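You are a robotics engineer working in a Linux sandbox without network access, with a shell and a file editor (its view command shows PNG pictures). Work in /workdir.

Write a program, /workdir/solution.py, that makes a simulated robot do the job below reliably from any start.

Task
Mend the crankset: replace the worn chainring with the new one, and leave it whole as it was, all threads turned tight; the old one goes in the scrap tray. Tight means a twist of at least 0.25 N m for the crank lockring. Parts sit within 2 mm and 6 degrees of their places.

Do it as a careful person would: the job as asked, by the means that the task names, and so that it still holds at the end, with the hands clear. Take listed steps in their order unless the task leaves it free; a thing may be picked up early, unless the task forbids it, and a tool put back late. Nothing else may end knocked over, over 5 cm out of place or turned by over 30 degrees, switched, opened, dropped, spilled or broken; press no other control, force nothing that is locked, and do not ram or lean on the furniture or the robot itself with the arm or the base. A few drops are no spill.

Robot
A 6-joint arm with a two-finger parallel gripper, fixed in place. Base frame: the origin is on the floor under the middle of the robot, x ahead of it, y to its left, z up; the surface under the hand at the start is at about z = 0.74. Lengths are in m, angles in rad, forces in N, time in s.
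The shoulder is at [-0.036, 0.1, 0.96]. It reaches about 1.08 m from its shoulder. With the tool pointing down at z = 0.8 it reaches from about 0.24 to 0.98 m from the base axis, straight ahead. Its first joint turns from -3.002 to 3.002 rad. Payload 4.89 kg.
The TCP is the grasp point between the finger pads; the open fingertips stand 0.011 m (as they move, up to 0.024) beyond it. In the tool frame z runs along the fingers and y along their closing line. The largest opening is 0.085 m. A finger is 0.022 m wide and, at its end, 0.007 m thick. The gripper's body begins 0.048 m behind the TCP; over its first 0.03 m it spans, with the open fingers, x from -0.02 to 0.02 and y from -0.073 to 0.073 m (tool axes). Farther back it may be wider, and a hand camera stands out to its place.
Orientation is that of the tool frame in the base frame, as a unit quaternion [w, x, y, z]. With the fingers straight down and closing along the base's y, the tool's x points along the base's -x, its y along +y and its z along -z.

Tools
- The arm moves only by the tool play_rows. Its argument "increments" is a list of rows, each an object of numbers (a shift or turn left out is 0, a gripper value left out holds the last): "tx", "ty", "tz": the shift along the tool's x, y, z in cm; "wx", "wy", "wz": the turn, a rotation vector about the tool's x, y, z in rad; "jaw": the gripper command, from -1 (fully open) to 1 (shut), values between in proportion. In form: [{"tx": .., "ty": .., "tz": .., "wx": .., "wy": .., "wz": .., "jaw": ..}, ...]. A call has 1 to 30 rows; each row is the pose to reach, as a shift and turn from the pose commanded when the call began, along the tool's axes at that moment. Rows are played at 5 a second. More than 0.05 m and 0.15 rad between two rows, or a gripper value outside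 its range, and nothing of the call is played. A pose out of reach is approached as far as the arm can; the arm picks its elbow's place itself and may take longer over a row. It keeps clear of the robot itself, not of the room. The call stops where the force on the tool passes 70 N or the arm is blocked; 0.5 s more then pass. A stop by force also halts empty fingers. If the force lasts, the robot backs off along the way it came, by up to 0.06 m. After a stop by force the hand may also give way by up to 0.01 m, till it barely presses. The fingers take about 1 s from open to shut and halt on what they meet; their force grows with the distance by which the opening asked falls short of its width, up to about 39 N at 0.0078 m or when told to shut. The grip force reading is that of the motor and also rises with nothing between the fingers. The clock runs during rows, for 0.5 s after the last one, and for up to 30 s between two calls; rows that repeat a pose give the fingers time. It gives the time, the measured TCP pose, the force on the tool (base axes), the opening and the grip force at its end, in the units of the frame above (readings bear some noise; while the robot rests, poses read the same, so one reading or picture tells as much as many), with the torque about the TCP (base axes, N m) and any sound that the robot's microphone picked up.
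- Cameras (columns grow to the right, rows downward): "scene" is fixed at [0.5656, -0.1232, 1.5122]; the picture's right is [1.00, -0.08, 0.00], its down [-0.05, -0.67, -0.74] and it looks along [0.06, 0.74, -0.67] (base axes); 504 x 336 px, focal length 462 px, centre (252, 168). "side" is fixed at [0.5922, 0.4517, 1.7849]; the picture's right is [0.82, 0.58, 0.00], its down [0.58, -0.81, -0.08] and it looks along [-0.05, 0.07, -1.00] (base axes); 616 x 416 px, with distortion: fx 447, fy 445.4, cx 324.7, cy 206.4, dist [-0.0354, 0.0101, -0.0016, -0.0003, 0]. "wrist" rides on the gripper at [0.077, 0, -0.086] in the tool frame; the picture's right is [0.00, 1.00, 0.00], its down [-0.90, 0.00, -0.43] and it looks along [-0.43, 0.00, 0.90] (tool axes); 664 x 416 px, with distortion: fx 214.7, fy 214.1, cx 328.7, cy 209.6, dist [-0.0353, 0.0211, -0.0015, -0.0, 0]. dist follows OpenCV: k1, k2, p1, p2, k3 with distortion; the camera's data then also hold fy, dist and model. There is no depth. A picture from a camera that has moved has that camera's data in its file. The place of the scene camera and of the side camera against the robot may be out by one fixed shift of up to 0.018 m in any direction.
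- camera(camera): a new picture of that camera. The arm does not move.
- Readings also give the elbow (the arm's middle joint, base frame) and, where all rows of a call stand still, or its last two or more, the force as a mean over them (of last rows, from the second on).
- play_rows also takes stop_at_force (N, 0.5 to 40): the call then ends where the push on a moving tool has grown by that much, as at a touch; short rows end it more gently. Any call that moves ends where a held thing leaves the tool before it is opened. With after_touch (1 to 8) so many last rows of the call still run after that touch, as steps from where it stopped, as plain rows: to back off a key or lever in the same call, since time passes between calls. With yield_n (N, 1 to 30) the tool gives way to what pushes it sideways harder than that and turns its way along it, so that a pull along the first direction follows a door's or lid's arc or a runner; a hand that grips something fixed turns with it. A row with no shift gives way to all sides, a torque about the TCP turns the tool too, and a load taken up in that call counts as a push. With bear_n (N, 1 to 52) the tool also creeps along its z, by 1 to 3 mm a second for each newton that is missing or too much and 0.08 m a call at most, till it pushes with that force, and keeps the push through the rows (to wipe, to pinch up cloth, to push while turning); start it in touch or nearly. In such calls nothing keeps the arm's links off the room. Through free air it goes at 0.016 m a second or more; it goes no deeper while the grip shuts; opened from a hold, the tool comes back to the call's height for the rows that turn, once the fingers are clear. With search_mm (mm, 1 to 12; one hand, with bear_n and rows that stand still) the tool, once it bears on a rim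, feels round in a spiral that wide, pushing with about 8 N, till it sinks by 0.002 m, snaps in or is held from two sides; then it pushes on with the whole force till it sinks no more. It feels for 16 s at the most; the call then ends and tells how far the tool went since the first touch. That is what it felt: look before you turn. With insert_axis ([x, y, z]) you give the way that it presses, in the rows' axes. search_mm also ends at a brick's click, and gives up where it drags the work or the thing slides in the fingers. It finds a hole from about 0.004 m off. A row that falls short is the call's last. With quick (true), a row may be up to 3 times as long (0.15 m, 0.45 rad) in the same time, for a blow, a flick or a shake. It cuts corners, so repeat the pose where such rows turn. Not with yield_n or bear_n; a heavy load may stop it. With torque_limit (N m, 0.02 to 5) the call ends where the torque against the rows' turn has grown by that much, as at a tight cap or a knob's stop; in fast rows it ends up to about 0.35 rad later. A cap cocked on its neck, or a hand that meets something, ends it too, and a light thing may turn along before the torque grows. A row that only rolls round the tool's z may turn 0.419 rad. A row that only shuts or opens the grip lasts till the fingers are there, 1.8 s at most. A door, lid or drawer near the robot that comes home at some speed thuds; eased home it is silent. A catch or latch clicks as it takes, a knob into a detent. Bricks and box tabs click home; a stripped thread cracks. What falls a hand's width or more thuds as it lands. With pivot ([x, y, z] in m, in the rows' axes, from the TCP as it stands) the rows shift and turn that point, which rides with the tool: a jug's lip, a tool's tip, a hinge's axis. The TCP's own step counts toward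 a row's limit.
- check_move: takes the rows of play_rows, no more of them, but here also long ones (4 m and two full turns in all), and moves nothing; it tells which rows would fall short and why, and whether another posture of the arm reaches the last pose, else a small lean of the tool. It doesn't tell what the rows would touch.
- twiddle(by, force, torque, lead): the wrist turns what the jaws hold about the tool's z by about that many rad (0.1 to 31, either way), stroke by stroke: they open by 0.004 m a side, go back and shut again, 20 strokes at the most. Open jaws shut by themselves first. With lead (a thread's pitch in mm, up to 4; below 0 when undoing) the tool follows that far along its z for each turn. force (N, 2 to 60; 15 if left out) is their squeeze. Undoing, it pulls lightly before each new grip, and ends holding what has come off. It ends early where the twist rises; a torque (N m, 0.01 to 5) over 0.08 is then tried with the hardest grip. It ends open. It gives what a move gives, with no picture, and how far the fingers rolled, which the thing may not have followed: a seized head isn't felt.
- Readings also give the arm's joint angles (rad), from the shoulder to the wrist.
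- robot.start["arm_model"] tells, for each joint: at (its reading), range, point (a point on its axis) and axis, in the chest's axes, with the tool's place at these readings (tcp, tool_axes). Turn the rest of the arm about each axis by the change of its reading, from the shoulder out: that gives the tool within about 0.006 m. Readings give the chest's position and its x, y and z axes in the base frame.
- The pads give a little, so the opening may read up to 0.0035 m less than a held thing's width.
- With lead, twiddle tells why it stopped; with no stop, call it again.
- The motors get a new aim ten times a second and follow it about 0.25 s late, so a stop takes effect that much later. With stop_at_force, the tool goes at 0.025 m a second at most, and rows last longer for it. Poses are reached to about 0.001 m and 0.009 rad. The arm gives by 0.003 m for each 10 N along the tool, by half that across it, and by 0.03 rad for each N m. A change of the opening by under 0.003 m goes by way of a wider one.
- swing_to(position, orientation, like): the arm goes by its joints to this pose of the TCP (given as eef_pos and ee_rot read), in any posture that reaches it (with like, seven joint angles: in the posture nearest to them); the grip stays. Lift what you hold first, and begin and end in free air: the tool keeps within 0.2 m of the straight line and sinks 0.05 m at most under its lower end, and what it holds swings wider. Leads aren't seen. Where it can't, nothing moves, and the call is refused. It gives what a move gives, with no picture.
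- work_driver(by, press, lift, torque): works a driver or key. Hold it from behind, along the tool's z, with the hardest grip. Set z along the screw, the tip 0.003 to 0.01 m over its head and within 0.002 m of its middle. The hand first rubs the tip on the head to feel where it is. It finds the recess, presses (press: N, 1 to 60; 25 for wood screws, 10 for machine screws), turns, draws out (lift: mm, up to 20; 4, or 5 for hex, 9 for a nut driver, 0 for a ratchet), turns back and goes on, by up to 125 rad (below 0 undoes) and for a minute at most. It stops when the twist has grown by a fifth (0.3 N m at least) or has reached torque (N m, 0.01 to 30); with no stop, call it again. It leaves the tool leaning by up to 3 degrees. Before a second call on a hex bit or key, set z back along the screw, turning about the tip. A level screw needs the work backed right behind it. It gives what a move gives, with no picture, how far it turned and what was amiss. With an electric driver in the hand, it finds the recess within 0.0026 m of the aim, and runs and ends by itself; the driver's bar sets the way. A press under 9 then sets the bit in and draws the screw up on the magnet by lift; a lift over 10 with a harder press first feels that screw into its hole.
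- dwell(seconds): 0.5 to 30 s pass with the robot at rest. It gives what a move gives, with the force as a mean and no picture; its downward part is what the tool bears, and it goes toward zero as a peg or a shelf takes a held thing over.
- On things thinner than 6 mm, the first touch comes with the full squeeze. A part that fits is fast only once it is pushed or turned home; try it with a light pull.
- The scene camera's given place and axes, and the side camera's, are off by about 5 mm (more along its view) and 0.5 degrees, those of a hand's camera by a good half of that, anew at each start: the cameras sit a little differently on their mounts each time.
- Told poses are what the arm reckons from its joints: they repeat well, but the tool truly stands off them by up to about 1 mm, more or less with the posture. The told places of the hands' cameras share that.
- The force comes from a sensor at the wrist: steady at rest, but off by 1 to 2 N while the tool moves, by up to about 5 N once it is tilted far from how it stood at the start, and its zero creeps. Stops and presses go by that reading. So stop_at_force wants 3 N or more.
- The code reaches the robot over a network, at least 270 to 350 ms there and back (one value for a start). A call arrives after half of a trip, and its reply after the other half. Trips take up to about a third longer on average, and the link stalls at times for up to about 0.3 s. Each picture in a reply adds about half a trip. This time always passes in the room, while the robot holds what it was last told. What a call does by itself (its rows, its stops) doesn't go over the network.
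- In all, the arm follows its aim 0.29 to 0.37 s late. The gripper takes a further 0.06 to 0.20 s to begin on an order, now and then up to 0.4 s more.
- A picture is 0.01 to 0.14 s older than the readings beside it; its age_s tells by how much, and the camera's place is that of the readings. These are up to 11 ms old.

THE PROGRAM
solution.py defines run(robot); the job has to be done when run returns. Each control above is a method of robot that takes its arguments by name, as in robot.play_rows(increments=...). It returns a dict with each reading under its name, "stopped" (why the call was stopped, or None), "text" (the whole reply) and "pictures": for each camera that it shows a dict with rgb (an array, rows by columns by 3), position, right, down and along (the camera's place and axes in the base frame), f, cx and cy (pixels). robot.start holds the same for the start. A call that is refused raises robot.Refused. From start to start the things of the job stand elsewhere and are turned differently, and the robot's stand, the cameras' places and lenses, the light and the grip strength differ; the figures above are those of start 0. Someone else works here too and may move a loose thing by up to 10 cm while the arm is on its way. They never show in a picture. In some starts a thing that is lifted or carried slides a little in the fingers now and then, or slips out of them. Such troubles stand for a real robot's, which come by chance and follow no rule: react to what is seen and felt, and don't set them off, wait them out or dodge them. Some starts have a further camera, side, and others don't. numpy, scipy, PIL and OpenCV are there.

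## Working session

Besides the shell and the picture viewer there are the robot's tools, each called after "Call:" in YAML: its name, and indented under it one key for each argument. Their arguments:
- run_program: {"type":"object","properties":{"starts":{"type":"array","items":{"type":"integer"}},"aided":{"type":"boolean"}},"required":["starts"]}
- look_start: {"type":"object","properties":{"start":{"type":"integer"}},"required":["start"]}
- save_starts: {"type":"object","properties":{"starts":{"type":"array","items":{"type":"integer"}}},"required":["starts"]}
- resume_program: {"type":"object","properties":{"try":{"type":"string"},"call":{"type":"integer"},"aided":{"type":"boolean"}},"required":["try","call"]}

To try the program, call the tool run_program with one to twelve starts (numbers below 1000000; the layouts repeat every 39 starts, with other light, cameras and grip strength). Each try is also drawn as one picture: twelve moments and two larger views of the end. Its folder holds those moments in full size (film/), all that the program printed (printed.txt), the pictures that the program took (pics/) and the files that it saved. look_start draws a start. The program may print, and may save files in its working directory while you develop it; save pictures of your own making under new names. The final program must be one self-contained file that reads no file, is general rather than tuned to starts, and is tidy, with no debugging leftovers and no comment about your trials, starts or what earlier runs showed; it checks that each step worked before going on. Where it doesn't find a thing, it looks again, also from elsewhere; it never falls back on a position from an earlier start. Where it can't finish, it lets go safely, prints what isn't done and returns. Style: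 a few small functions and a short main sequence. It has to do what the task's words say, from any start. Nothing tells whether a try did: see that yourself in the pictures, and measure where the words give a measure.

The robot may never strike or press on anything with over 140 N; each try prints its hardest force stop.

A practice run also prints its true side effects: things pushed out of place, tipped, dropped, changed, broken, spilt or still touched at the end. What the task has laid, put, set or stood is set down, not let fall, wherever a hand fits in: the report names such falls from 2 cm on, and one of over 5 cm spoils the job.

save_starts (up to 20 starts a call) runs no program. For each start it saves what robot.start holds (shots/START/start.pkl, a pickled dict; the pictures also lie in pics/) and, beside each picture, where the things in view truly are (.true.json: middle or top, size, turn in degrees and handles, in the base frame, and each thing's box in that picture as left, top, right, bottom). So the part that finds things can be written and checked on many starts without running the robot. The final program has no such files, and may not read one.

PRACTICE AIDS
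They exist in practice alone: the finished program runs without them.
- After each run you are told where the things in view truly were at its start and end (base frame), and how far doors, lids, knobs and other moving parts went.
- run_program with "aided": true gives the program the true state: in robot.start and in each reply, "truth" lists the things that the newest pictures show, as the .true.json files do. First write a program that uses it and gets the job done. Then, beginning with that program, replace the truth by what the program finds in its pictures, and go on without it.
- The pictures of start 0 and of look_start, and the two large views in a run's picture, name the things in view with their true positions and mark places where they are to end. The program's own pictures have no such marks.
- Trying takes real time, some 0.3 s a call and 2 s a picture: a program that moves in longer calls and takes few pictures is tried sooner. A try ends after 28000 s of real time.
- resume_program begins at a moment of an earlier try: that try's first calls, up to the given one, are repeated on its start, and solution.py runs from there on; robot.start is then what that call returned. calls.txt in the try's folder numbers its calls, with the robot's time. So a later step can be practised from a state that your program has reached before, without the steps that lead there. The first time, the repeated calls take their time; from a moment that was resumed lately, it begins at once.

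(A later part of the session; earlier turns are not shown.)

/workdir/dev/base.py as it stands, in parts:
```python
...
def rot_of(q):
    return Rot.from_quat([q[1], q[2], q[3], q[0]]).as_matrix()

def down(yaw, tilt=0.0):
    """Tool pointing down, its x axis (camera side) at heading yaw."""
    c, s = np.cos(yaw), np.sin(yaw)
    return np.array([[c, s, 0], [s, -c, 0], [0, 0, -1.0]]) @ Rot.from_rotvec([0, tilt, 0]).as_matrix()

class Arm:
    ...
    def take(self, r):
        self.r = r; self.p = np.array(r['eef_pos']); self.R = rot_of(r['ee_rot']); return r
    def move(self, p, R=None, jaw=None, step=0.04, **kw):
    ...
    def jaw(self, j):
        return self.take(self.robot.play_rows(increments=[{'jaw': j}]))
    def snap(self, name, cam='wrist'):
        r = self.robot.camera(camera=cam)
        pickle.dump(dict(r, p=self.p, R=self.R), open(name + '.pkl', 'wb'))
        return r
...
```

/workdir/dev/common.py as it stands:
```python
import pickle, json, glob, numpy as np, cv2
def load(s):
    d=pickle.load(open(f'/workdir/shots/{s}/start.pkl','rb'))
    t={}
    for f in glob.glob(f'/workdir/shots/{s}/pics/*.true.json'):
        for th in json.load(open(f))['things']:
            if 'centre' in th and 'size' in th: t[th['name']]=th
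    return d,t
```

```bash
cd /workdir; ls -R runs/003_start0; cut -c1-200 runs/003_start0/printed.txt | head -30; cat runs/003_start0/calls.txt | cut -c1-200| head -12; python3 -c "
import cv2,numpy as np,glob
f=sorted(glob.glob('runs/003_start0/pics/*wrist.png'));print(f)
a=[cv2.imread(x) for x in f][-12:]
cv2.imwrite('dev/a.png',np.vstack([np.hstack(a[i:i+2]) for i in range(0,6,2)]))
cv2.imwrite('dev/b.png',np.vstack([np.hstack(a[i:i+2]) for i in range(6,12,2)]))
"
```

```text
runs/003_start0:
L0.pkl
L1.pkl
L2.pkl
L3.pkl
L4.pkl
L5.pkl
N10.pkl
N11.pkl
N6.pkl
N7.pkl
N8.pkl
N9.pkl
calls.txt
film
film.png
pics
printed.txt
solution.py

runs/003_start0/film:
00_0s.png
01_5s.png
02_11s.png
03_16s.png
04_21s.png
05_27s.png
06_34s.png
07_40s.png
08_47s.png
09_52s.png
10_58s.png
11_62s.png

runs/003_start0/pics:
000_scene.json
000_scene.png
000_side.json
000_side.png
000_wrist.json
000_wrist.png
005_wrist.json
005_wrist.png
008_wrist.json
008_wrist.png
012_wrist.json
012_wrist.png
016_wrist.json
016_wrist.png
020_wrist.json
020_wrist.png
024_wrist.json
024_wrist.png
030_wrist.json
030_wrist.png
034_wrist.json
034_wrist.png
037_wrist.json
037_wrist.png
041_wrist.json
041_wrist.png
045_wrist.json
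045_wrist.png
049_wrist.json
049_wrist.png
[{'name': 'new chainring', 'centre': [0.822, 0.39, 0.789], 'size': [0.135, 0.135, 0.004], 'yaw': -30.0, 'tilt': 0, 'foot_top_z': [0.787, 0.791]}, {'name': 'crank lockring', 'centre': [0.58, 0.622, 0.8
clock: 2.5
eef_pos: [0.5802, 0.6218, 0.9566]
ee_rot: [0.0, -0.383, 0.924, -0.001]
force: [-1.3, -1.1, 0.3]
wrist_torque: [0.17, -0.16, 0.01]
grip_width: 0.0853
grasp_force: 0.0
joint angles: [0.709, 0.822, 0.0, 0.878, 1.698, 1.573, -0.079]
elbow: [0.292, 0.208, 1.2491]
joints allow a turn about the tool's z of: [3.142, -2.967]
chest position: [-0.0001, -0.0002, 0.9599]
chest axes: [[1.0, -0.0001, 0.0001], [0.0001, 1.0, 0.0], [-0.0001, 0.0, 1.0]] ['stopped', 'text', 'clock', 'eef_pos', 'ee_rot', 'force', 'wrist_torque', 'grip_width', 'grasp_force', 'joint angles', 'e
225 25.5 [0.60289425 0.64489425 0.84484529]
[0.5941, 0.6356, 0.8998] [0.714, 1.306, 0.0, 0.037, 1.058, 1.587, -0.066] None
225 0 [0.59187939 0.63387939 0.846     ]
[0.5919, 0.6342, 0.8467] [0.71, 0.941, 0.0, 0.946, 1.888, 1.569, -0.082] None
225 -25 [0.56792252 0.60992252 0.86203132]
[0.5678, 0.6097, 0.8615] [0.693, 0.717, 0.0, 1.518, 2.67, 1.529, -0.08] None
135 25.5 [0.60289425 0.59910575 0.84484529]
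[0.6028, 0.5997, 0.8449] [0.539, 0.913, 0.0, 1.038, 1.833, 1.133, 1.297] None
135 -25 [0.56792252 0.63407748 0.86203132]
[0.5683, 0.6349, 0.862] [0.857, 0.951, 0.0, 0.937, 1.862, 2.007, 1.644] None
300 -25 [0.58854007 0.60720817 0.86203132]
[0.5883, 0.6078, 0.8618] [0.557, 0.827, 0.0, 1.187, 2.025, 1.133, -1.538] None
taken [{'name': 'new chainring', 'centre': [0.822, 0.39, 0.789], 'size': [0.135, 0.135, 0.004], 'yaw': -30.0, 'tilt': 0, 'foot_top_z': [0.787, 0.791]}, {'name': 'crank lockring', 'centre': [0.58, 0.62
clock: 34.0
eef_pos: [0.8219, 0.3891, 0.9379]
ee_rot: [0.001, -0.383, 0.924, 0.0]
force: [-0.2, -0.3, 0.1]
1 2.5 s play_rows
2 4.2 s play_rows
3 5.4 s play_rows
4 5.7 s camera
5 7.4 s play_rows
6 8.6 s play_rows
7 8.9 s camera
8 10.8 s play_rows
9 11.9 s play_rows
10 12.2 s camera
11 15.9 s play_rows
12 17.0 s play_rows
['runs/003_start0/pics/000_wrist.png', 'runs/003_start0/pics/005_wrist.png', 'runs/003_start0/pics/008_wrist.png', 'runs/003_start0/pics/012_wrist.png', 'runs/003_start0/pics/016_wrist.png', 'runs/003_start0/pics/020_wrist.png', 'runs/003_start0/pics/024_wrist.png', 'runs/003_start0/pics/030_wrist.png', 'runs/003_start0/pics/034_wrist.png', 'runs/003_start0/pics/037_wrist.png', 'runs/003_start0/pics/041_wrist.png', 'runs/003_start0/pics/045_wrist.png', 'runs/003_start0/pics/049_wrist.png']
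```

View /workdir/dev/a.png

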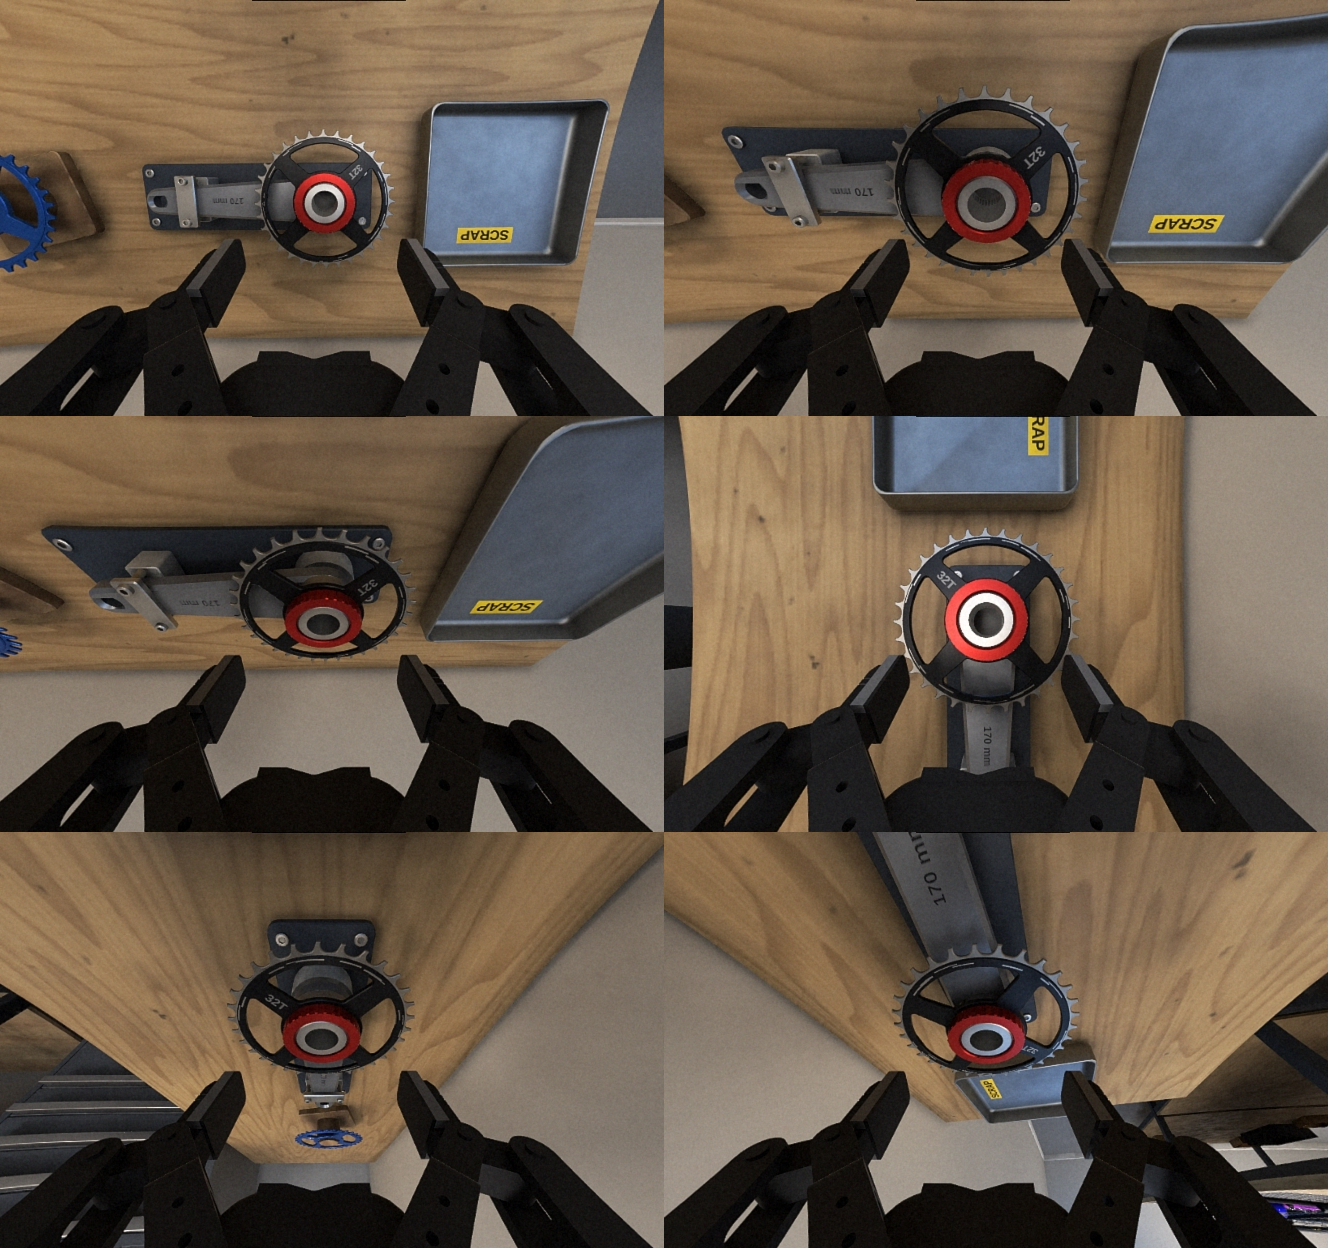

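View /workdir/dev/b.png

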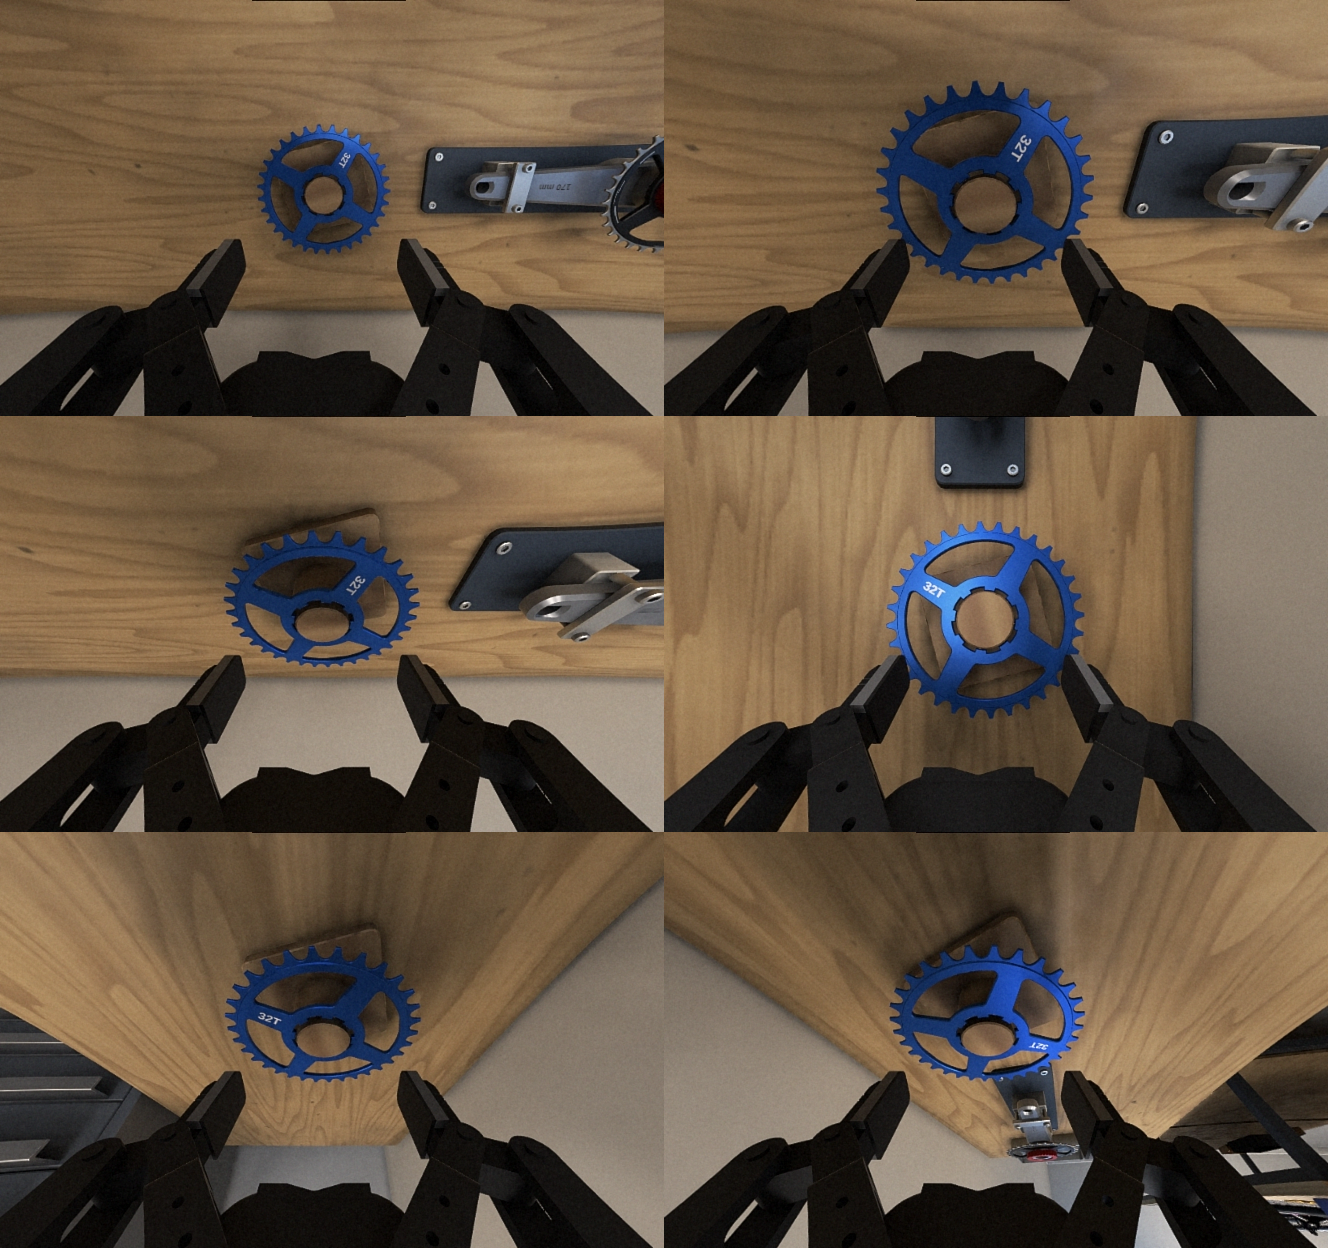

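```bash
cd /workdir; cat >> dev/common.py <<'E'
def project(pic, pts):
    d = np.asarray(pts, float) - pic['position']
    z = d @ pic['along']; x = d @ pic['right'] / z; y = d @ pic['down'] / z
    k1, k2, p1, p2, k3 = pic.get('dist', np.zeros(5))
    r2 = x * x + y * y; g = 1 + r2 * (k1 + r2 * (k2 + r2 * k3))
    u = x * g + 2 * p1 * x * y + p2 * (r2 + 2 * x * x); v = y * g + p1 * (r2 + 2 * y * y) + 2 * p2 * x * y
    return np.stack([pic['f'] * u + pic['cx'], pic.get('fy', pic['f']) * v + pic['cy']], -1)
def top(pic, c, half=0.08, res=0.0002, off=0.0):
    g = np.arange(-half, half + res / 2, res)
    X, Y = np.meshgrid(c[0] + g, c[1] - g)
    uv = (project(pic, np.stack([X, Y, X * 0 + c[2]], -1)) - off).astype(np.float32)
    return cv2.remap(pic['rgb'], uv[..., 0], uv[..., 1], cv2.INTER_CUBIC)
def pk(f):
    r=pickle.load(open(f,'rb')); return list(r['pictures'].values())[0]
def grid(ims,n,f):
    ims=list(ims); ims+= [ims[0]*0]*(-len(ims)%n)
    cv2.imwrite(f,np.vstack([np.hstack(ims[i:i+n]) for i in range(0,len(ims),n)])[...,::-1])
def ticks(im,res,step=0.01):
    im=im.copy(); c=im.shape[0]//2
    for k in range(-20,21):
        p=int(round(c+k*step/res)); cv2.line(im,(p,c-4),(p,c+4),(0,255,0),1); cv2.line(im,(c-4,p),(c+4,p),(0,255,0),1)
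    return im
E
cd dev; python3 -c "
from common import *
R='../runs/003_start0/'
ims=[top(pk(R+'L3.pkl'),[.58,.622,.802]),top(pk(R+'L1.pkl'),[.58,.622,.802]),top(pk(R+'N9.pkl'),[.822,.39,.791]),top(pk(R+'N7.pkl'),[.822,.39,.791])]
grid([ticks((255*(i/255)**.7).astype(np.uint8),.0002) for i in ims],2,'a.png')
print({k:v for k,v in pk(R+'L1.pkl').items() if k!='rgb'})
"
```

```text
{'position': array([0.5383, 0.579 , 0.9328]), 'right': array([-7.128e-01,  7.012e-01,  3.000e-04]), 'down': array([0.6328, 0.6431, 0.4312]), 'along': array([ 0.3021,  0.3076, -0.9023]), 'f': 214.7, 'cx': 328.7, 'cy': 209.6, 'fy': 214.1, 'dist': array([-0.0353,  0.0211, -0.0015, -0.    ,  0.    ]), 'model': 'radial', 'age_s': 0.119}
```

View /workdir/dev/a.png

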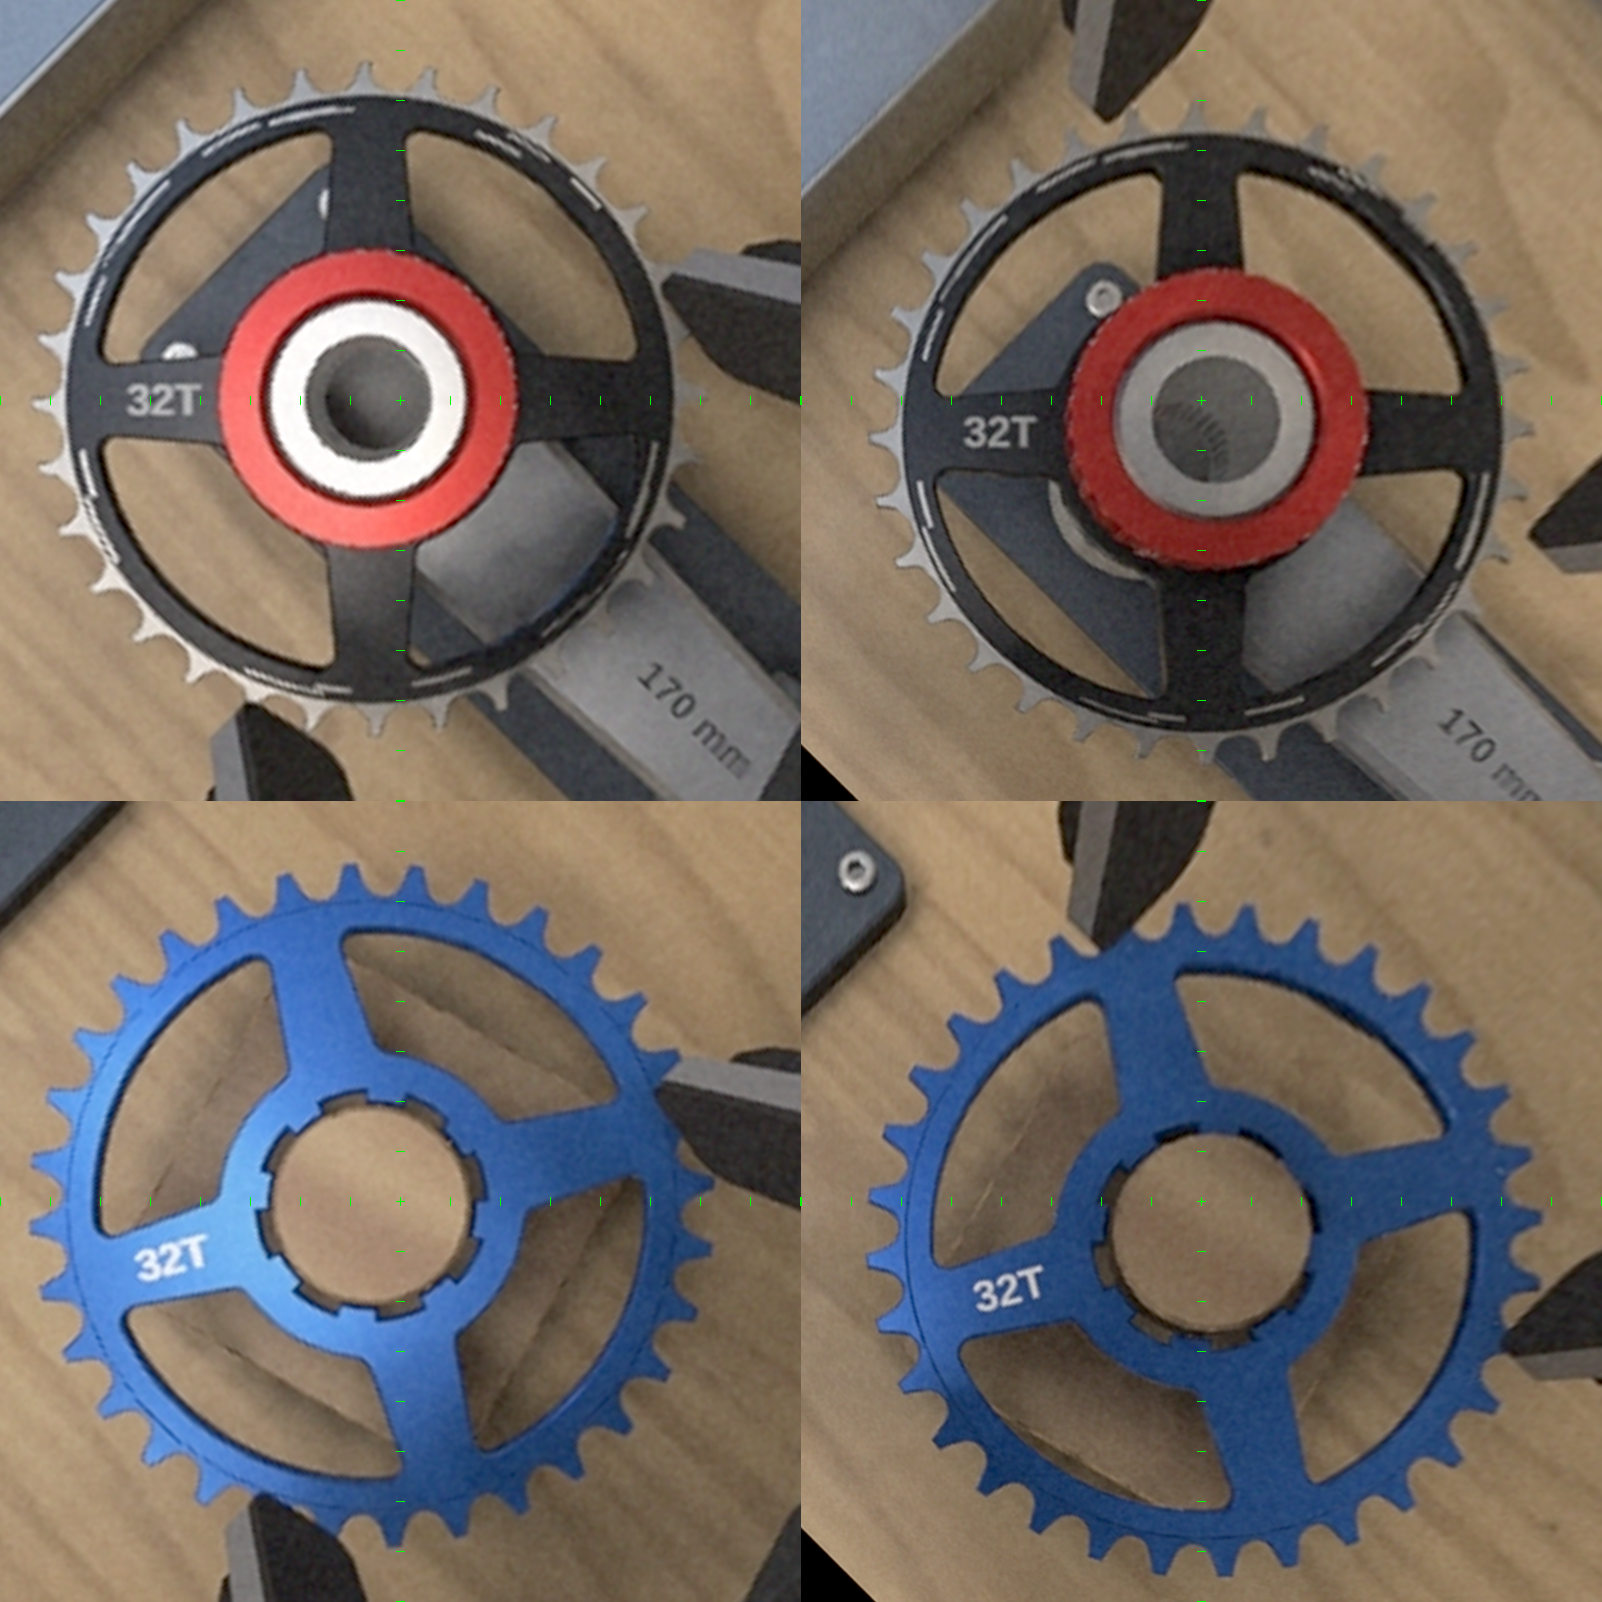

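```bash
cd /workdir; cat dev/base.py > solution.py; cat >> solution.py <<'E'
def show(t,r): print(t,{k:r[k] for k in ('clock','eef_pos','ee_rot','force','wrist_torque','grip_width','grasp_force','stopped')},[ (k,v) for k,v in r.items() if k not in ('clock','eef_pos','ee_rot','force','wrist_torque','grip_width','grasp_force','stopped','text','truth','pictures','elbow','chest position','chest axes','joint angles')])
def run(robot):
    a=Arm(robot)
    L=np.array([0.5798,0.6222,0.806])
    R=down(np.radians(225))
    S=L+[-.1,-.1,0]
    a.move([S[0],S[1],.85],R)
    for j in (-1,-.7,-.4,-.2,0.9):
        a.move([S[0],S[1],.772],R); show('jaw',a.jaw(j))
        r=a.move([S[0],S[1],.745],R,step=.001,stop_at_force=4); show('touch',r)
        show('dwell',a.take(robot.dwell(seconds=.5)))
    print(r['text'])
    a.move([S[0],S[1],.87],R); a.jaw(-.7)
    a.move([L[0],L[1],.87],R)
    r=a.move([L[0],L[1],.8245],R,step=.004,stop_at_force=5); show('down',r)
    a.snap('g0')
    r=a.jaw(1); show('grip',r); a.snap('g1')
    for i in range(8):
        r=a.take(robot.twiddle(by=-3.14,force=30,torque=1.0,lead=-1.0)); show('tw',r); print(r['text'].split('clock')[0]); a.snap(f't{i}')
        if r['grip_width']<.057: break
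    print(r['text'])
E
```

```text
(no output)
```

Call:
run_program:
  starts: [0]
  aided: true

```text
start 0: the program ran to its end; ended at 257 s after 44 calls; force stops 0; side effects: none; picture: runs/004_start0/film.png
truly, at the start (base frame, m): new chainring middle [0.822, 0.39, 0.789], turned -30.0 degrees; crank lockring middle [0.58, 0.622, 0.806], turned -45.0 degrees; worn chainring middle [0.58, 0.622, 0.8], turned -45.0 degrees; scrap tray top [0.431, 0.757, 0.744], turned -45.0 degrees; scrap tray middle [0.431, 0.757, 0.755], turned -45.0 degrees
truly, at the end (base frame, m): new chainring middle [0.822, 0.39, 0.789], turned -30.0 degrees; crank lockring middle [0.58, 0.622, 0.81], turned -53.0 degrees; worn chainring middle [0.58, 0.622, 0.8], turned -45.0 degrees; scrap tray top [0.431, 0.757, 0.744], turned -45.0 degrees; scrap tray middle [0.431, 0.757, 0.755], turned -45.0 degrees; ring stand middle [0.822, 0.39, 0.767], turned -30.0 degrees
09, -0.384, 0.923, 0.022], 'force': [0.6, -0.2, 0.1], 'wrist_torque': [0.03, 0.09, 0.0], 'grip_width': 0.0688, 'grasp_force': 0.1, 'stopped': None} [('mean force', [0.45, -0.21, 0.07]), ('fingers rolled', -3.142), ('strokes', 3)]

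tw {'clock': 128.3, 'eef_pos': [0.5799, 0.6214, 0.827], 'ee_rot': [-0.008, -0.384, 0.923, 0.025], 'force': [0.2, 0.3, -0.2], 'wrist_torque': [-0.04, 0.04, 0.01], 'grip_width': 0.0688, 'grasp_force': 0.1, 'stopped': None} [('mean force', [0.16, 0.27, -0.26]), ('fingers rolled', -3.142), ('strokes', 3)]

tw {'clock': 152.9, 'eef_pos': [0.5807, 0.6221, 0.8274], 'ee_rot': [-0.006, -0.385, 0.923, 0.026], 'force': [-0.4, 0.3, -0.3], 'wrist_torque': [-0.02, -0.05, 0.0], 'grip_width': 0.0688, 'grasp_force': 0.1, 'stopped': None} [('mean force', [-0.2, 0.21, -0.25]), ('fingers rolled', -3.142), ('strokes', 3)]

tw {'clock': 179.0, 'eef_pos': [0.5806, 0.622, 0.8286], 'ee_rot': [-0.005, -0.388, 0.921, 0.026], 'force': [0.6, 0.2, 0.3], 'wrist_torque': [-0.02, 0.09, 0.01], 'grip_width': 0.0688, 'grasp_force': 0.0, 'stopped': None} [('mean force', [0.4, 0.17, 0.27]), ('fingers rolled', -3.142), ('strokes', 3)]

tw {'clock': 205.5, 'eef_pos': [0.5803, 0.6217, 0.8291], 'ee_rot': [-0.005, -0.389, 0.921, 0.025], 'force': [-0.5, 0.4, 0.3], 'wrist_torque': [-0.05, -0.06, 0.0], 'grip_width': 0.0684, 'grasp_force': 0.0, 'stopped': None} [('mean force', [-0.38, 0.14, 0.29]), ('fingers rolled', -3.142), ('strokes', 3)]

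tw {'clock': 232.0, 'eef_pos': [0.5801, 0.6218, 0.8305], 'ee_rot': [-0.005, -0.395, 0.919, 0.023], 'force': [0.4, -0.1, 0.1], 'wrist_torque': [0.02, 0.05, 0.0], 'grip_width': 0.0684, 'grasp_force': 0.1, 'stopped': None} [('mean force', [0.1, -0.06, 0.02]), ('fingers rolled', -3.142), ('strokes', 3)]

tw {'clock': 256.5, 'eef_pos': [0.5805, 0.6221, 0.8307], 'ee_rot': [-0.007, -0.394, 0.919, 0.026], 'force': [0.0, -0.7, -0.1], 'wrist_torque': [0.11, 0.01, 0.0], 'grip_width': 0.0684, 'grasp_force': 0.0, 'stopped': None} [('mean force', [0.02, -0.49, -0.1]), ('fingers rolled', -3.142), ('strokes', 3)]

clock: 256.5
eef_pos: [0.5805, 0.6221, 0.8307]
ee_rot: [-0.007, -0.394, 0.919, 0.026]
force: [0.0, -0.7, -0.1]
mean force: [0.02, -0.49, -0.1]
wrist_torque: [0.11, 0.01, 0.0]
grip_width: 0.0684
grasp_force: 0.0
joint angles: [0.691, 0.908, 0.0, 1.054, 1.963, 1.517, -0.119]
elbow: [0.3139, 0.2189, 1.2211]
chest position: [-0.0001, -0.0002, 0.9599]
chest axes: [[1.0, 0.0, 0.0], [0.0, 1.0, 0.0], [0.0, 0.0, 1.0]]
fingers rolled: -3.142
strokes: 3
```

```bash
cd /workdir; grep -v '^$' runs/004_start0/printed.txt | sed "s/'//g; s/joints allow a turn about the tools z of/J/" | cut -c1-260 | grep -E '^(touch|dwell|down|grip|tw)' | head -16; cd dev; python3 -c "
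from common import *
R='../runs/004_start0/'
grid([cv2.resize(pk(R+n+'.pkl')['rgb'][100:350,170:480],None,fx=2.5,fy=2.5,interpolation=cv2.INTER_CUBIC) for n in ('g0','g1','t0','t7')],2,'a.png')"
```

```text
touch {clock: 10.6, eef_pos: [0.48, 0.5223, 0.7511], ee_rot: [0.001, -0.385, 0.923, 0.001], force: [-0.1, -0.2, 0.7], wrist_torque: [0.06, 0.0, 0.02], grip_width: 0.0853, grasp_force: 0.1, stopped: "stopped in row 24: the force on the tool changed by as much a
dwell {clock: 11.9, eef_pos: [0.4801, 0.5222, 0.7511], ee_rot: [0.001, -0.385, 0.923, 0.001], force: [-0.1, -0.4, 0.5], wrist_torque: [0.06, -0.01, 0.01], grip_width: 0.0853, grasp_force: 0.4, stopped: None} [(mean force, [-0.07, -0.38, 0.65])]
touch {clock: 19.2, eef_pos: [0.4802, 0.5226, 0.7557], ee_rot: [0.0, -0.385, 0.923, 0.001], force: [-0.2, 0.0, 1.0], wrist_torque: [0.03, -0.01, 0.01], grip_width: 0.0724, grasp_force: 0.1, stopped: "stopped in row 19: the force on the tool changed by as much 
dwell {clock: 20.5, eef_pos: [0.4802, 0.5225, 0.7557], ee_rot: [0.0, -0.385, 0.923, 0.001], force: [0.0, -0.1, 0.9], wrist_torque: [0.02, -0.01, 0.02], grip_width: 0.0724, grasp_force: 0.3, stopped: None} [(mean force, [-0.08, 0.02, 0.79])]
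touch {clock: 26.8, eef_pos: [0.4798, 0.5221, 0.7595], ee_rot: [0.0, -0.381, 0.925, -0.002], force: [-0.2, -0.3, 0.8], wrist_torque: [0.06, 0.0, 0.01], grip_width: 0.0592, grasp_force: 0.3, stopped: "stopped in row 15: the force on the tool changed by as much 
dwell {clock: 28.2, eef_pos: [0.4799, 0.5222, 0.7595], ee_rot: [0.0, -0.381, 0.925, -0.002], force: [-0.2, -0.4, 0.6], wrist_torque: [0.07, -0.01, 0.01], grip_width: 0.0592, grasp_force: 0.1, stopped: None} [(mean force, [-0.19, -0.55, 0.74])]
touch {clock: 34.5, eef_pos: [0.4798, 0.5221, 0.761], ee_rot: [0.001, -0.385, 0.923, 0.001], force: [-0.3, -0.2, 1.6], wrist_torque: [0.02, -0.04, 0.01], grip_width: 0.0512, grasp_force: 0.2, stopped: "stopped in row 15: the force on the tool changed by as muc
dwell {clock: 35.8, eef_pos: [0.4798, 0.5221, 0.761], ee_rot: [0.001, -0.385, 0.923, 0.001], force: [-0.5, -0.6, 1.2], wrist_torque: [0.07, -0.05, 0.01], grip_width: 0.0512, grasp_force: 0.1, stopped: None} [(mean force, [-0.47, -0.38, 1.19])]
touch {clock: 41.9, eef_pos: [0.4796, 0.5221, 0.7642], ee_rot: [0.001, -0.381, 0.925, 0.002], force: [0.1, -0.2, 0.5], wrist_torque: [0.03, 0.03, 0.02], grip_width: 0.004, grasp_force: 0.1, stopped: "stopped in row 10: the force on the tool changed by as much 
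dwell {clock: 43.2, eef_pos: [0.4796, 0.5221, 0.7642], ee_rot: [0.001, -0.381, 0.925, 0.002], force: [0.3, -0.2, 0.4], wrist_torque: [0.02, 0.05, 0.01], grip_width: 0.004, grasp_force: 0.0, stopped: None} [(mean force, [0.28, -0.17, 0.42])]
grip_width: 0.004
down {clock: 52.0, eef_pos: [0.5805, 0.6224, 0.8251], ee_rot: [-0.001, -0.385, 0.923, 0.0], force: [-0.8, -0.5, 1.1], wrist_torque: [0.08, -0.11, 0.03], grip_width: 0.0724, grasp_force: 0.2, stopped: None} [("J", [3.142, -2.967])]
grip {clock: 54.8, eef_pos: [0.5801, 0.6227, 0.8256], ee_rot: [0.001, -0.383, 0.924, 0.003], force: [0.7, 4.4, 0.3], wrist_torque: [0.24, 0.17, 0.01], grip_width: 0.0548, grasp_force: 38.2, stopped: None} [(mean force, [0.27, 1.95, 0.59]), ("J", [3.142, -2.967
tw {clock: 79.0, eef_pos: [0.5799, 0.6223, 0.8263], ee_rot: [-0.002, -0.383, 0.924, 0.009], force: [-0.3, 0.1, 0.1], wrist_torque: [0.0, -0.03, 0.0], grip_width: 0.0688, grasp_force: 0.0, stopped: None} [(mean force, [-0.32, 0.13, -0.11]), (fingers rolled, -3.
tw {clock: 103.5, eef_pos: [0.5802, 0.6217, 0.8264], ee_rot: [-0.009, -0.384, 0.923, 0.022], force: [0.6, -0.2, 0.1], wrist_torque: [0.03, 0.09, 0.0], grip_width: 0.0688, grasp_force: 0.1, stopped: None} [(mean force, [0.45, -0.21, 0.07]), (fingers rolled, -3.
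tw {clock: 128.3, eef_pos: [0.5799, 0.6214, 0.827], ee_rot: [-0.008, -0.384, 0.923, 0.025], force: [0.2, 0.3, -0.2], wrist_torque: [-0.04, 0.04, 0.01], grip_width: 0.0688, grasp_force: 0.1, stopped: None} [(mean force, [0.16, 0.27, -0.26]), (fingers rolled, -3
```

View /workdir/dev/a.png

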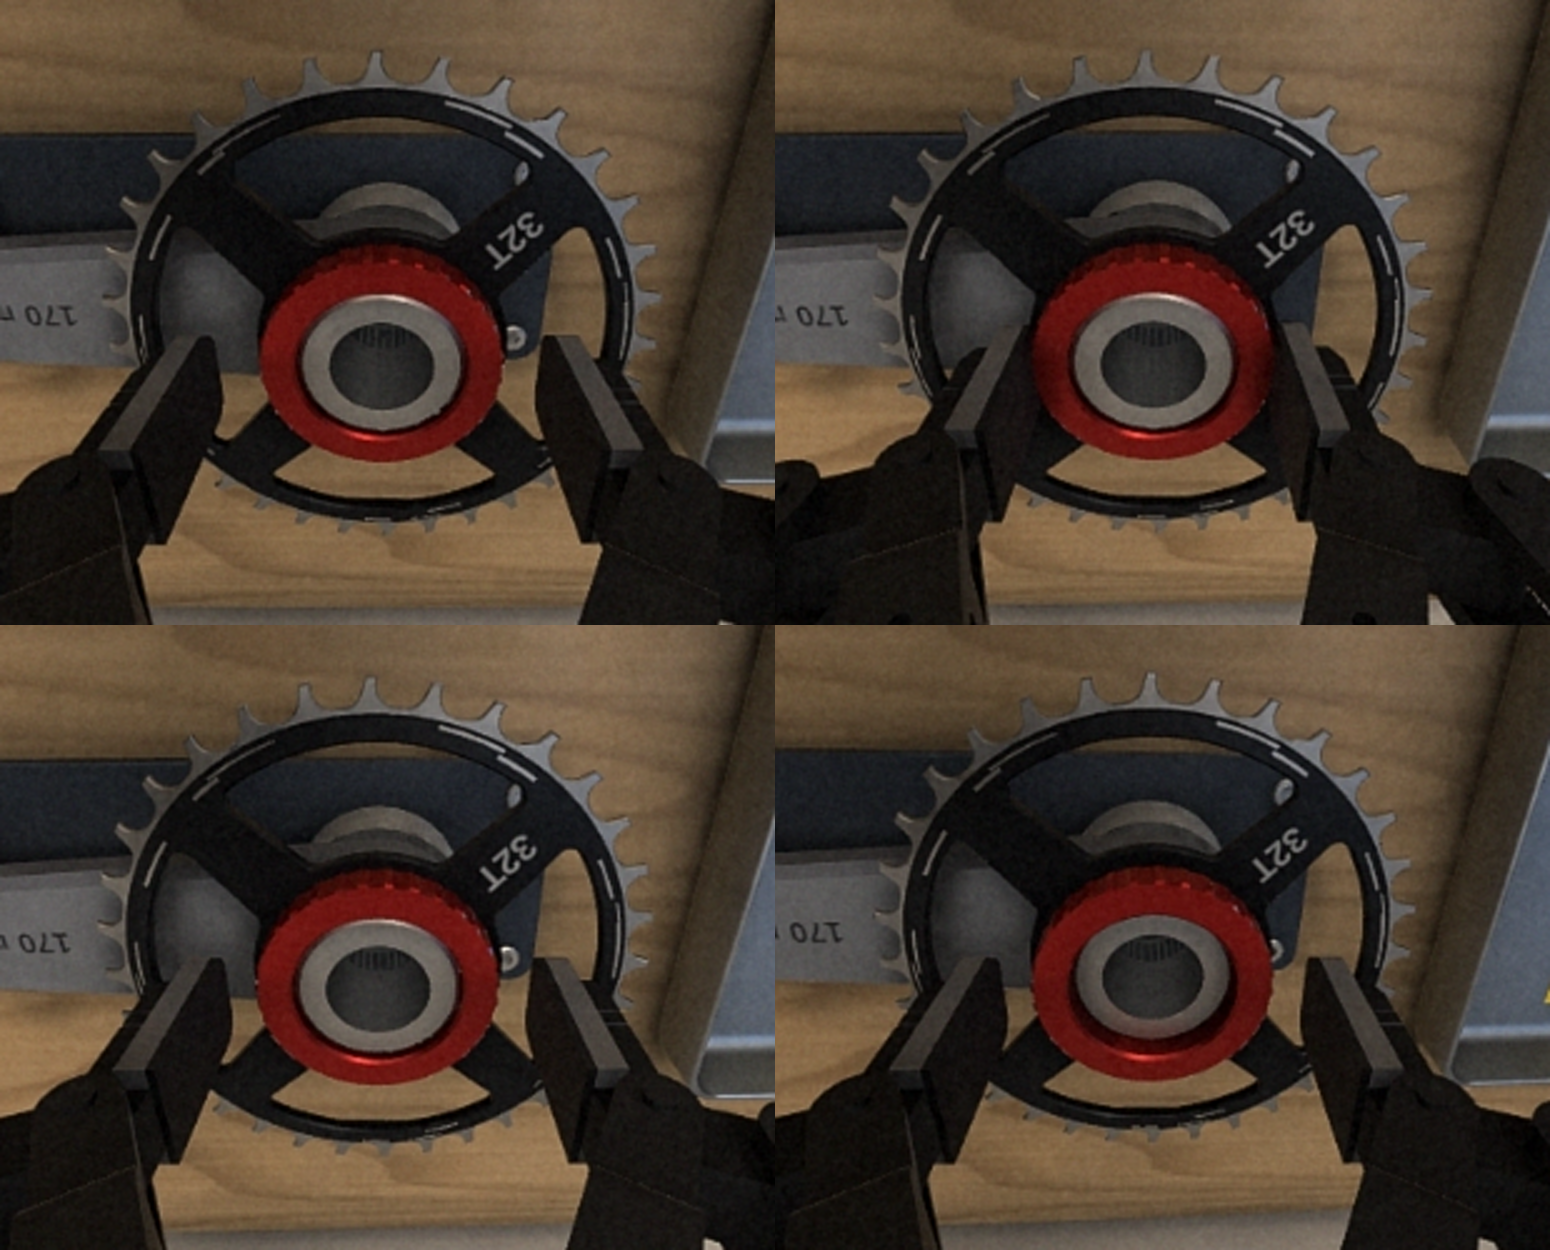

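```bash
cd /workdir; cat >> dev/base.py <<'E'
def show(t,r):
    R=rot_of(r['ee_rot'])
    print(t,r['clock'],r['eef_pos'],'yaw %.1f lean %s'%(np.degrees(np.arctan2(R[1,0],R[0,0])),np.round(np.degrees(R[:2,2]),2)),'F',r.get('mean force',r['force']),'T',r['wrist_torque'],'w',r['grip_width'],r['grasp_force'],'j',r['joint angles'][-1],r['stopped'],[ (k,v) for k,v in r.items() if k not in ('clock','eef_pos','ee_rot','force','wrist_torque','grip_width','grasp_force','stopped','text','truth','pictures','elbow','chest position','chest axes','joint angles','mean force') and not k.startswith('joints')])
def tr(r,*names):
    for t in r['truth']:
        if any(n in t['name'] for n in names) and 'centre' in t: print('    TRUE',t['name'],t['centre'],t.get('yaw'),t.get('tilt'))
def turn(a,by,pitch=0.,step=.4,**kw):
    n=int(abs(by)/step)+1
    return a.take(a.robot.play_rows(increments=[dict(wz=by*i/n,tz=pitch*100*by*i/n/2/np.pi) for i in range(1,n+1)],**kw))
E
cat dev/base.py > solution.py; cat >> solution.py <<'E'
def run(robot):
    a=Arm(robot)
    L=np.array([0.5798,0.6222,0.806])
    R=down(np.radians(225))
    a.move([L[0],L[1],.87],R,jaw=-.6)
    show('t',turn(a,2.8))
    z=.8238
    for i in range(12):
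        R=down(np.radians(225)-2.8)
        for k in range(2): show('down',a.move([L[0],L[1],z],R,step=.01))
        show('grip',a.jaw(1))
        show('undo',turn(a,-5.6,.001,torque_limit=1.5)); z+=.001*5.6/6.283
        r=a.take(robot.play_rows(increments=[dict(tz=-.1),dict(tz=-.2),dict(tz=-.2),dict(tz=-.2)])); show('pull',r)
        tr(a.snap(f't{i}'),'lock')
        if r['mean force'][2]>-2: break
        r=a.take(robot.play_rows(increments=[dict(tz=.2)])); show('back',r)
        show('open',a.jaw(-.6))
        show('ret',turn(a,5.6))
    show('lift',a.move(a.p+[0,0,.03],step=.003,stop_at_force=8))
    tr(a.snap('up'),'lock')
E
```

```text
(no output)
```

Call:
run_program:
  starts: [0]
  aided: true

```text
start 0: the program ran to its end; ended at 88 s after 46 calls; force stops 0; side effects: cr lock is still touched; picture: runs/005_start0/film.png
truly, at the start (base frame, m): new chainring middle [0.822, 0.39, 0.789], turned -30.0 degrees; crank lockring middle [0.58, 0.622, 0.806], turned -45.0 degrees; worn chainring middle [0.58, 0.622, 0.8], turned -45.0 degrees; scrap tray top [0.431, 0.757, 0.744], turned -45.0 degrees; scrap tray middle [0.431, 0.757, 0.755], turned -45.0 degrees
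truly, at the end (base frame, m): new chainring middle [0.822, 0.39, 0.789], turned -30.0 degrees; crank lockring middle [0.579, 0.623, 0.842], turned 119.0 degrees; worn chainring middle [0.58, 0.622, 0.8], turned -45.0 degrees; scrap tray top [0.431, 0.757, 0.744], turned -45.0 degrees; scrap tray middle [0.431, 0.757, 0.755], turned -45.0 degrees; ring stand middle [0.822, 0.39, 0.767], turned -30.0 degrees
5 37.8 j -2.882 None []
    TRUE crank lockring [0.58, 0.622, 0.809] -163.0 0
back 51.7 [0.5788, 0.6219, 0.826] yaw 25.7 lean [-0.34 -0.08] F [-3.5, -0.5, -0.4] T [0.05, 0.02, 0.03] w 0.0545 37.4 j -2.882 None []
open 53.2 [0.579, 0.6219, 0.826] yaw 25.4 lean [-0.14  0.09] F [-0.68, -0.24, -0.06] T [0.07, 0.03, 0.01] w 0.0684 0.1 j -2.876 None []
ret 57.0 [0.5789, 0.6215, 0.8252] yaw 64.3 lean [-0.02  0.25] F [0.0, -0.3, 0.2] T [0.05, 0.01, 0.0] w 0.0684 0.0 j 2.726 None []
down 58.1 [0.5801, 0.6223, 0.8269] yaw 65.0 lean [-0.03  0.25] F [-0.2, -0.3, 0.0] T [0.05, -0.02, 0.01] w 0.0684 0.0 j 2.714 None []
down 59.2 [0.5799, 0.6224, 0.8271] yaw 64.5 lean [-0.07 -0.32] F [0.1, -0.1, 0.0] T [0.03, 0.01, 0.0] w 0.0684 0.1 j 2.724 None []
grip 61.5 [0.5797, 0.6226, 0.8272] yaw 64.4 lean [-0.13 -0.22] F [-0.2, -0.16, 0.0] T [0.07, -0.01, -0.02] w 0.0548 37.9 j 2.726 None []
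undo 65.3 [0.5797, 0.6225, 0.828] yaw 25.7 lean [0. 0.] F [-0.2, -0.6, 1.6] T [0.06, 0.05, -0.04] w 0.0548 37.1 j -2.88 None []
pull 67.0 [0.5797, 0.6225, 0.828] yaw 25.7 lean [ 0.03 -0.11] F [0.36, 0.02, -2.6] T [0.03, 0.03, 0.02] w 0.0548 37.7 j -2.88 None []
    TRUE crank lockring [0.58, 0.622, 0.81] 158.0 0
back 68.7 [0.5797, 0.6225, 0.828] yaw 25.7 lean [ 0.03 -0.11] F [-0.5, -0.8, -0.2] T [0.05, 0.01, 0.02] w 0.0548 37.1 j -2.88 None []
open 70.2 [0.5797, 0.6223, 0.8272] yaw 25.7 lean [ 0.03 -0.11] F [0.0, -0.34, 0.06] T [0.06, 0.07, 0.0] w 0.0684 0.1 j -2.88 None []
ret 74.1 [0.5801, 0.6219, 0.8277] yaw 64.3 lean [ 0.02 -0.25] F [0.3, -0.2, -0.3] T [0.04, 0.04, 0.0] w 0.0684 0.0 j 2.73 None []
down 75.2 [0.5801, 0.622, 0.8276] yaw 64.7 lean [ 0.03 -0.25] F [0.0, -0.3, 0.5] T [0.05, 0.01, 0.0] w 0.0684 0.1 j 2.724 None []
down 76.3 [0.5791, 0.6223, 0.8273] yaw 64.6 lean [-0.03  0.26] F [0.1, -0.4, 0.2] T [0.06, 0.03, -0.01] w 0.0684 0.0 j 2.723 None []
grip 78.7 [0.5795, 0.6221, 0.8276] yaw 64.5 lean [0.13 0.22] F [0.02, -0.33, 0.13] T [0.06, -0.03, -0.05] w 0.0548 38.1 j 2.724 None []
undo 82.3 [0.5795, 0.6225, 0.8281] yaw 25.5 lean [-0.03  0.11] F [-0.3, -0.9, 0.5] T [0.06, -0.04, 0.0] w 0.0548 38.4 j -2.878 None []
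pull 84.0 [0.5792, 0.6228, 0.83] yaw 25.4 lean [0.09 0.14] F [-0.04, -0.39, 0.0] T [0.05, 0.0, 0.0] w 0.0548 38.1 j -2.876 None []
    TRUE crank lockring [0.58, 0.623, 0.812] 119.0 0
lift 87.6 [0.5792, 0.6225, 0.8596] yaw 25.4 lean [0.09 0.14] F [-0.1, -0.4, -0.4] T [0.08, -0.01, -0.01] w 0.0548 38.3 j -2.876 None []
    TRUE crank lockring [0.579, 0.623, 0.842] 119.0 0
```

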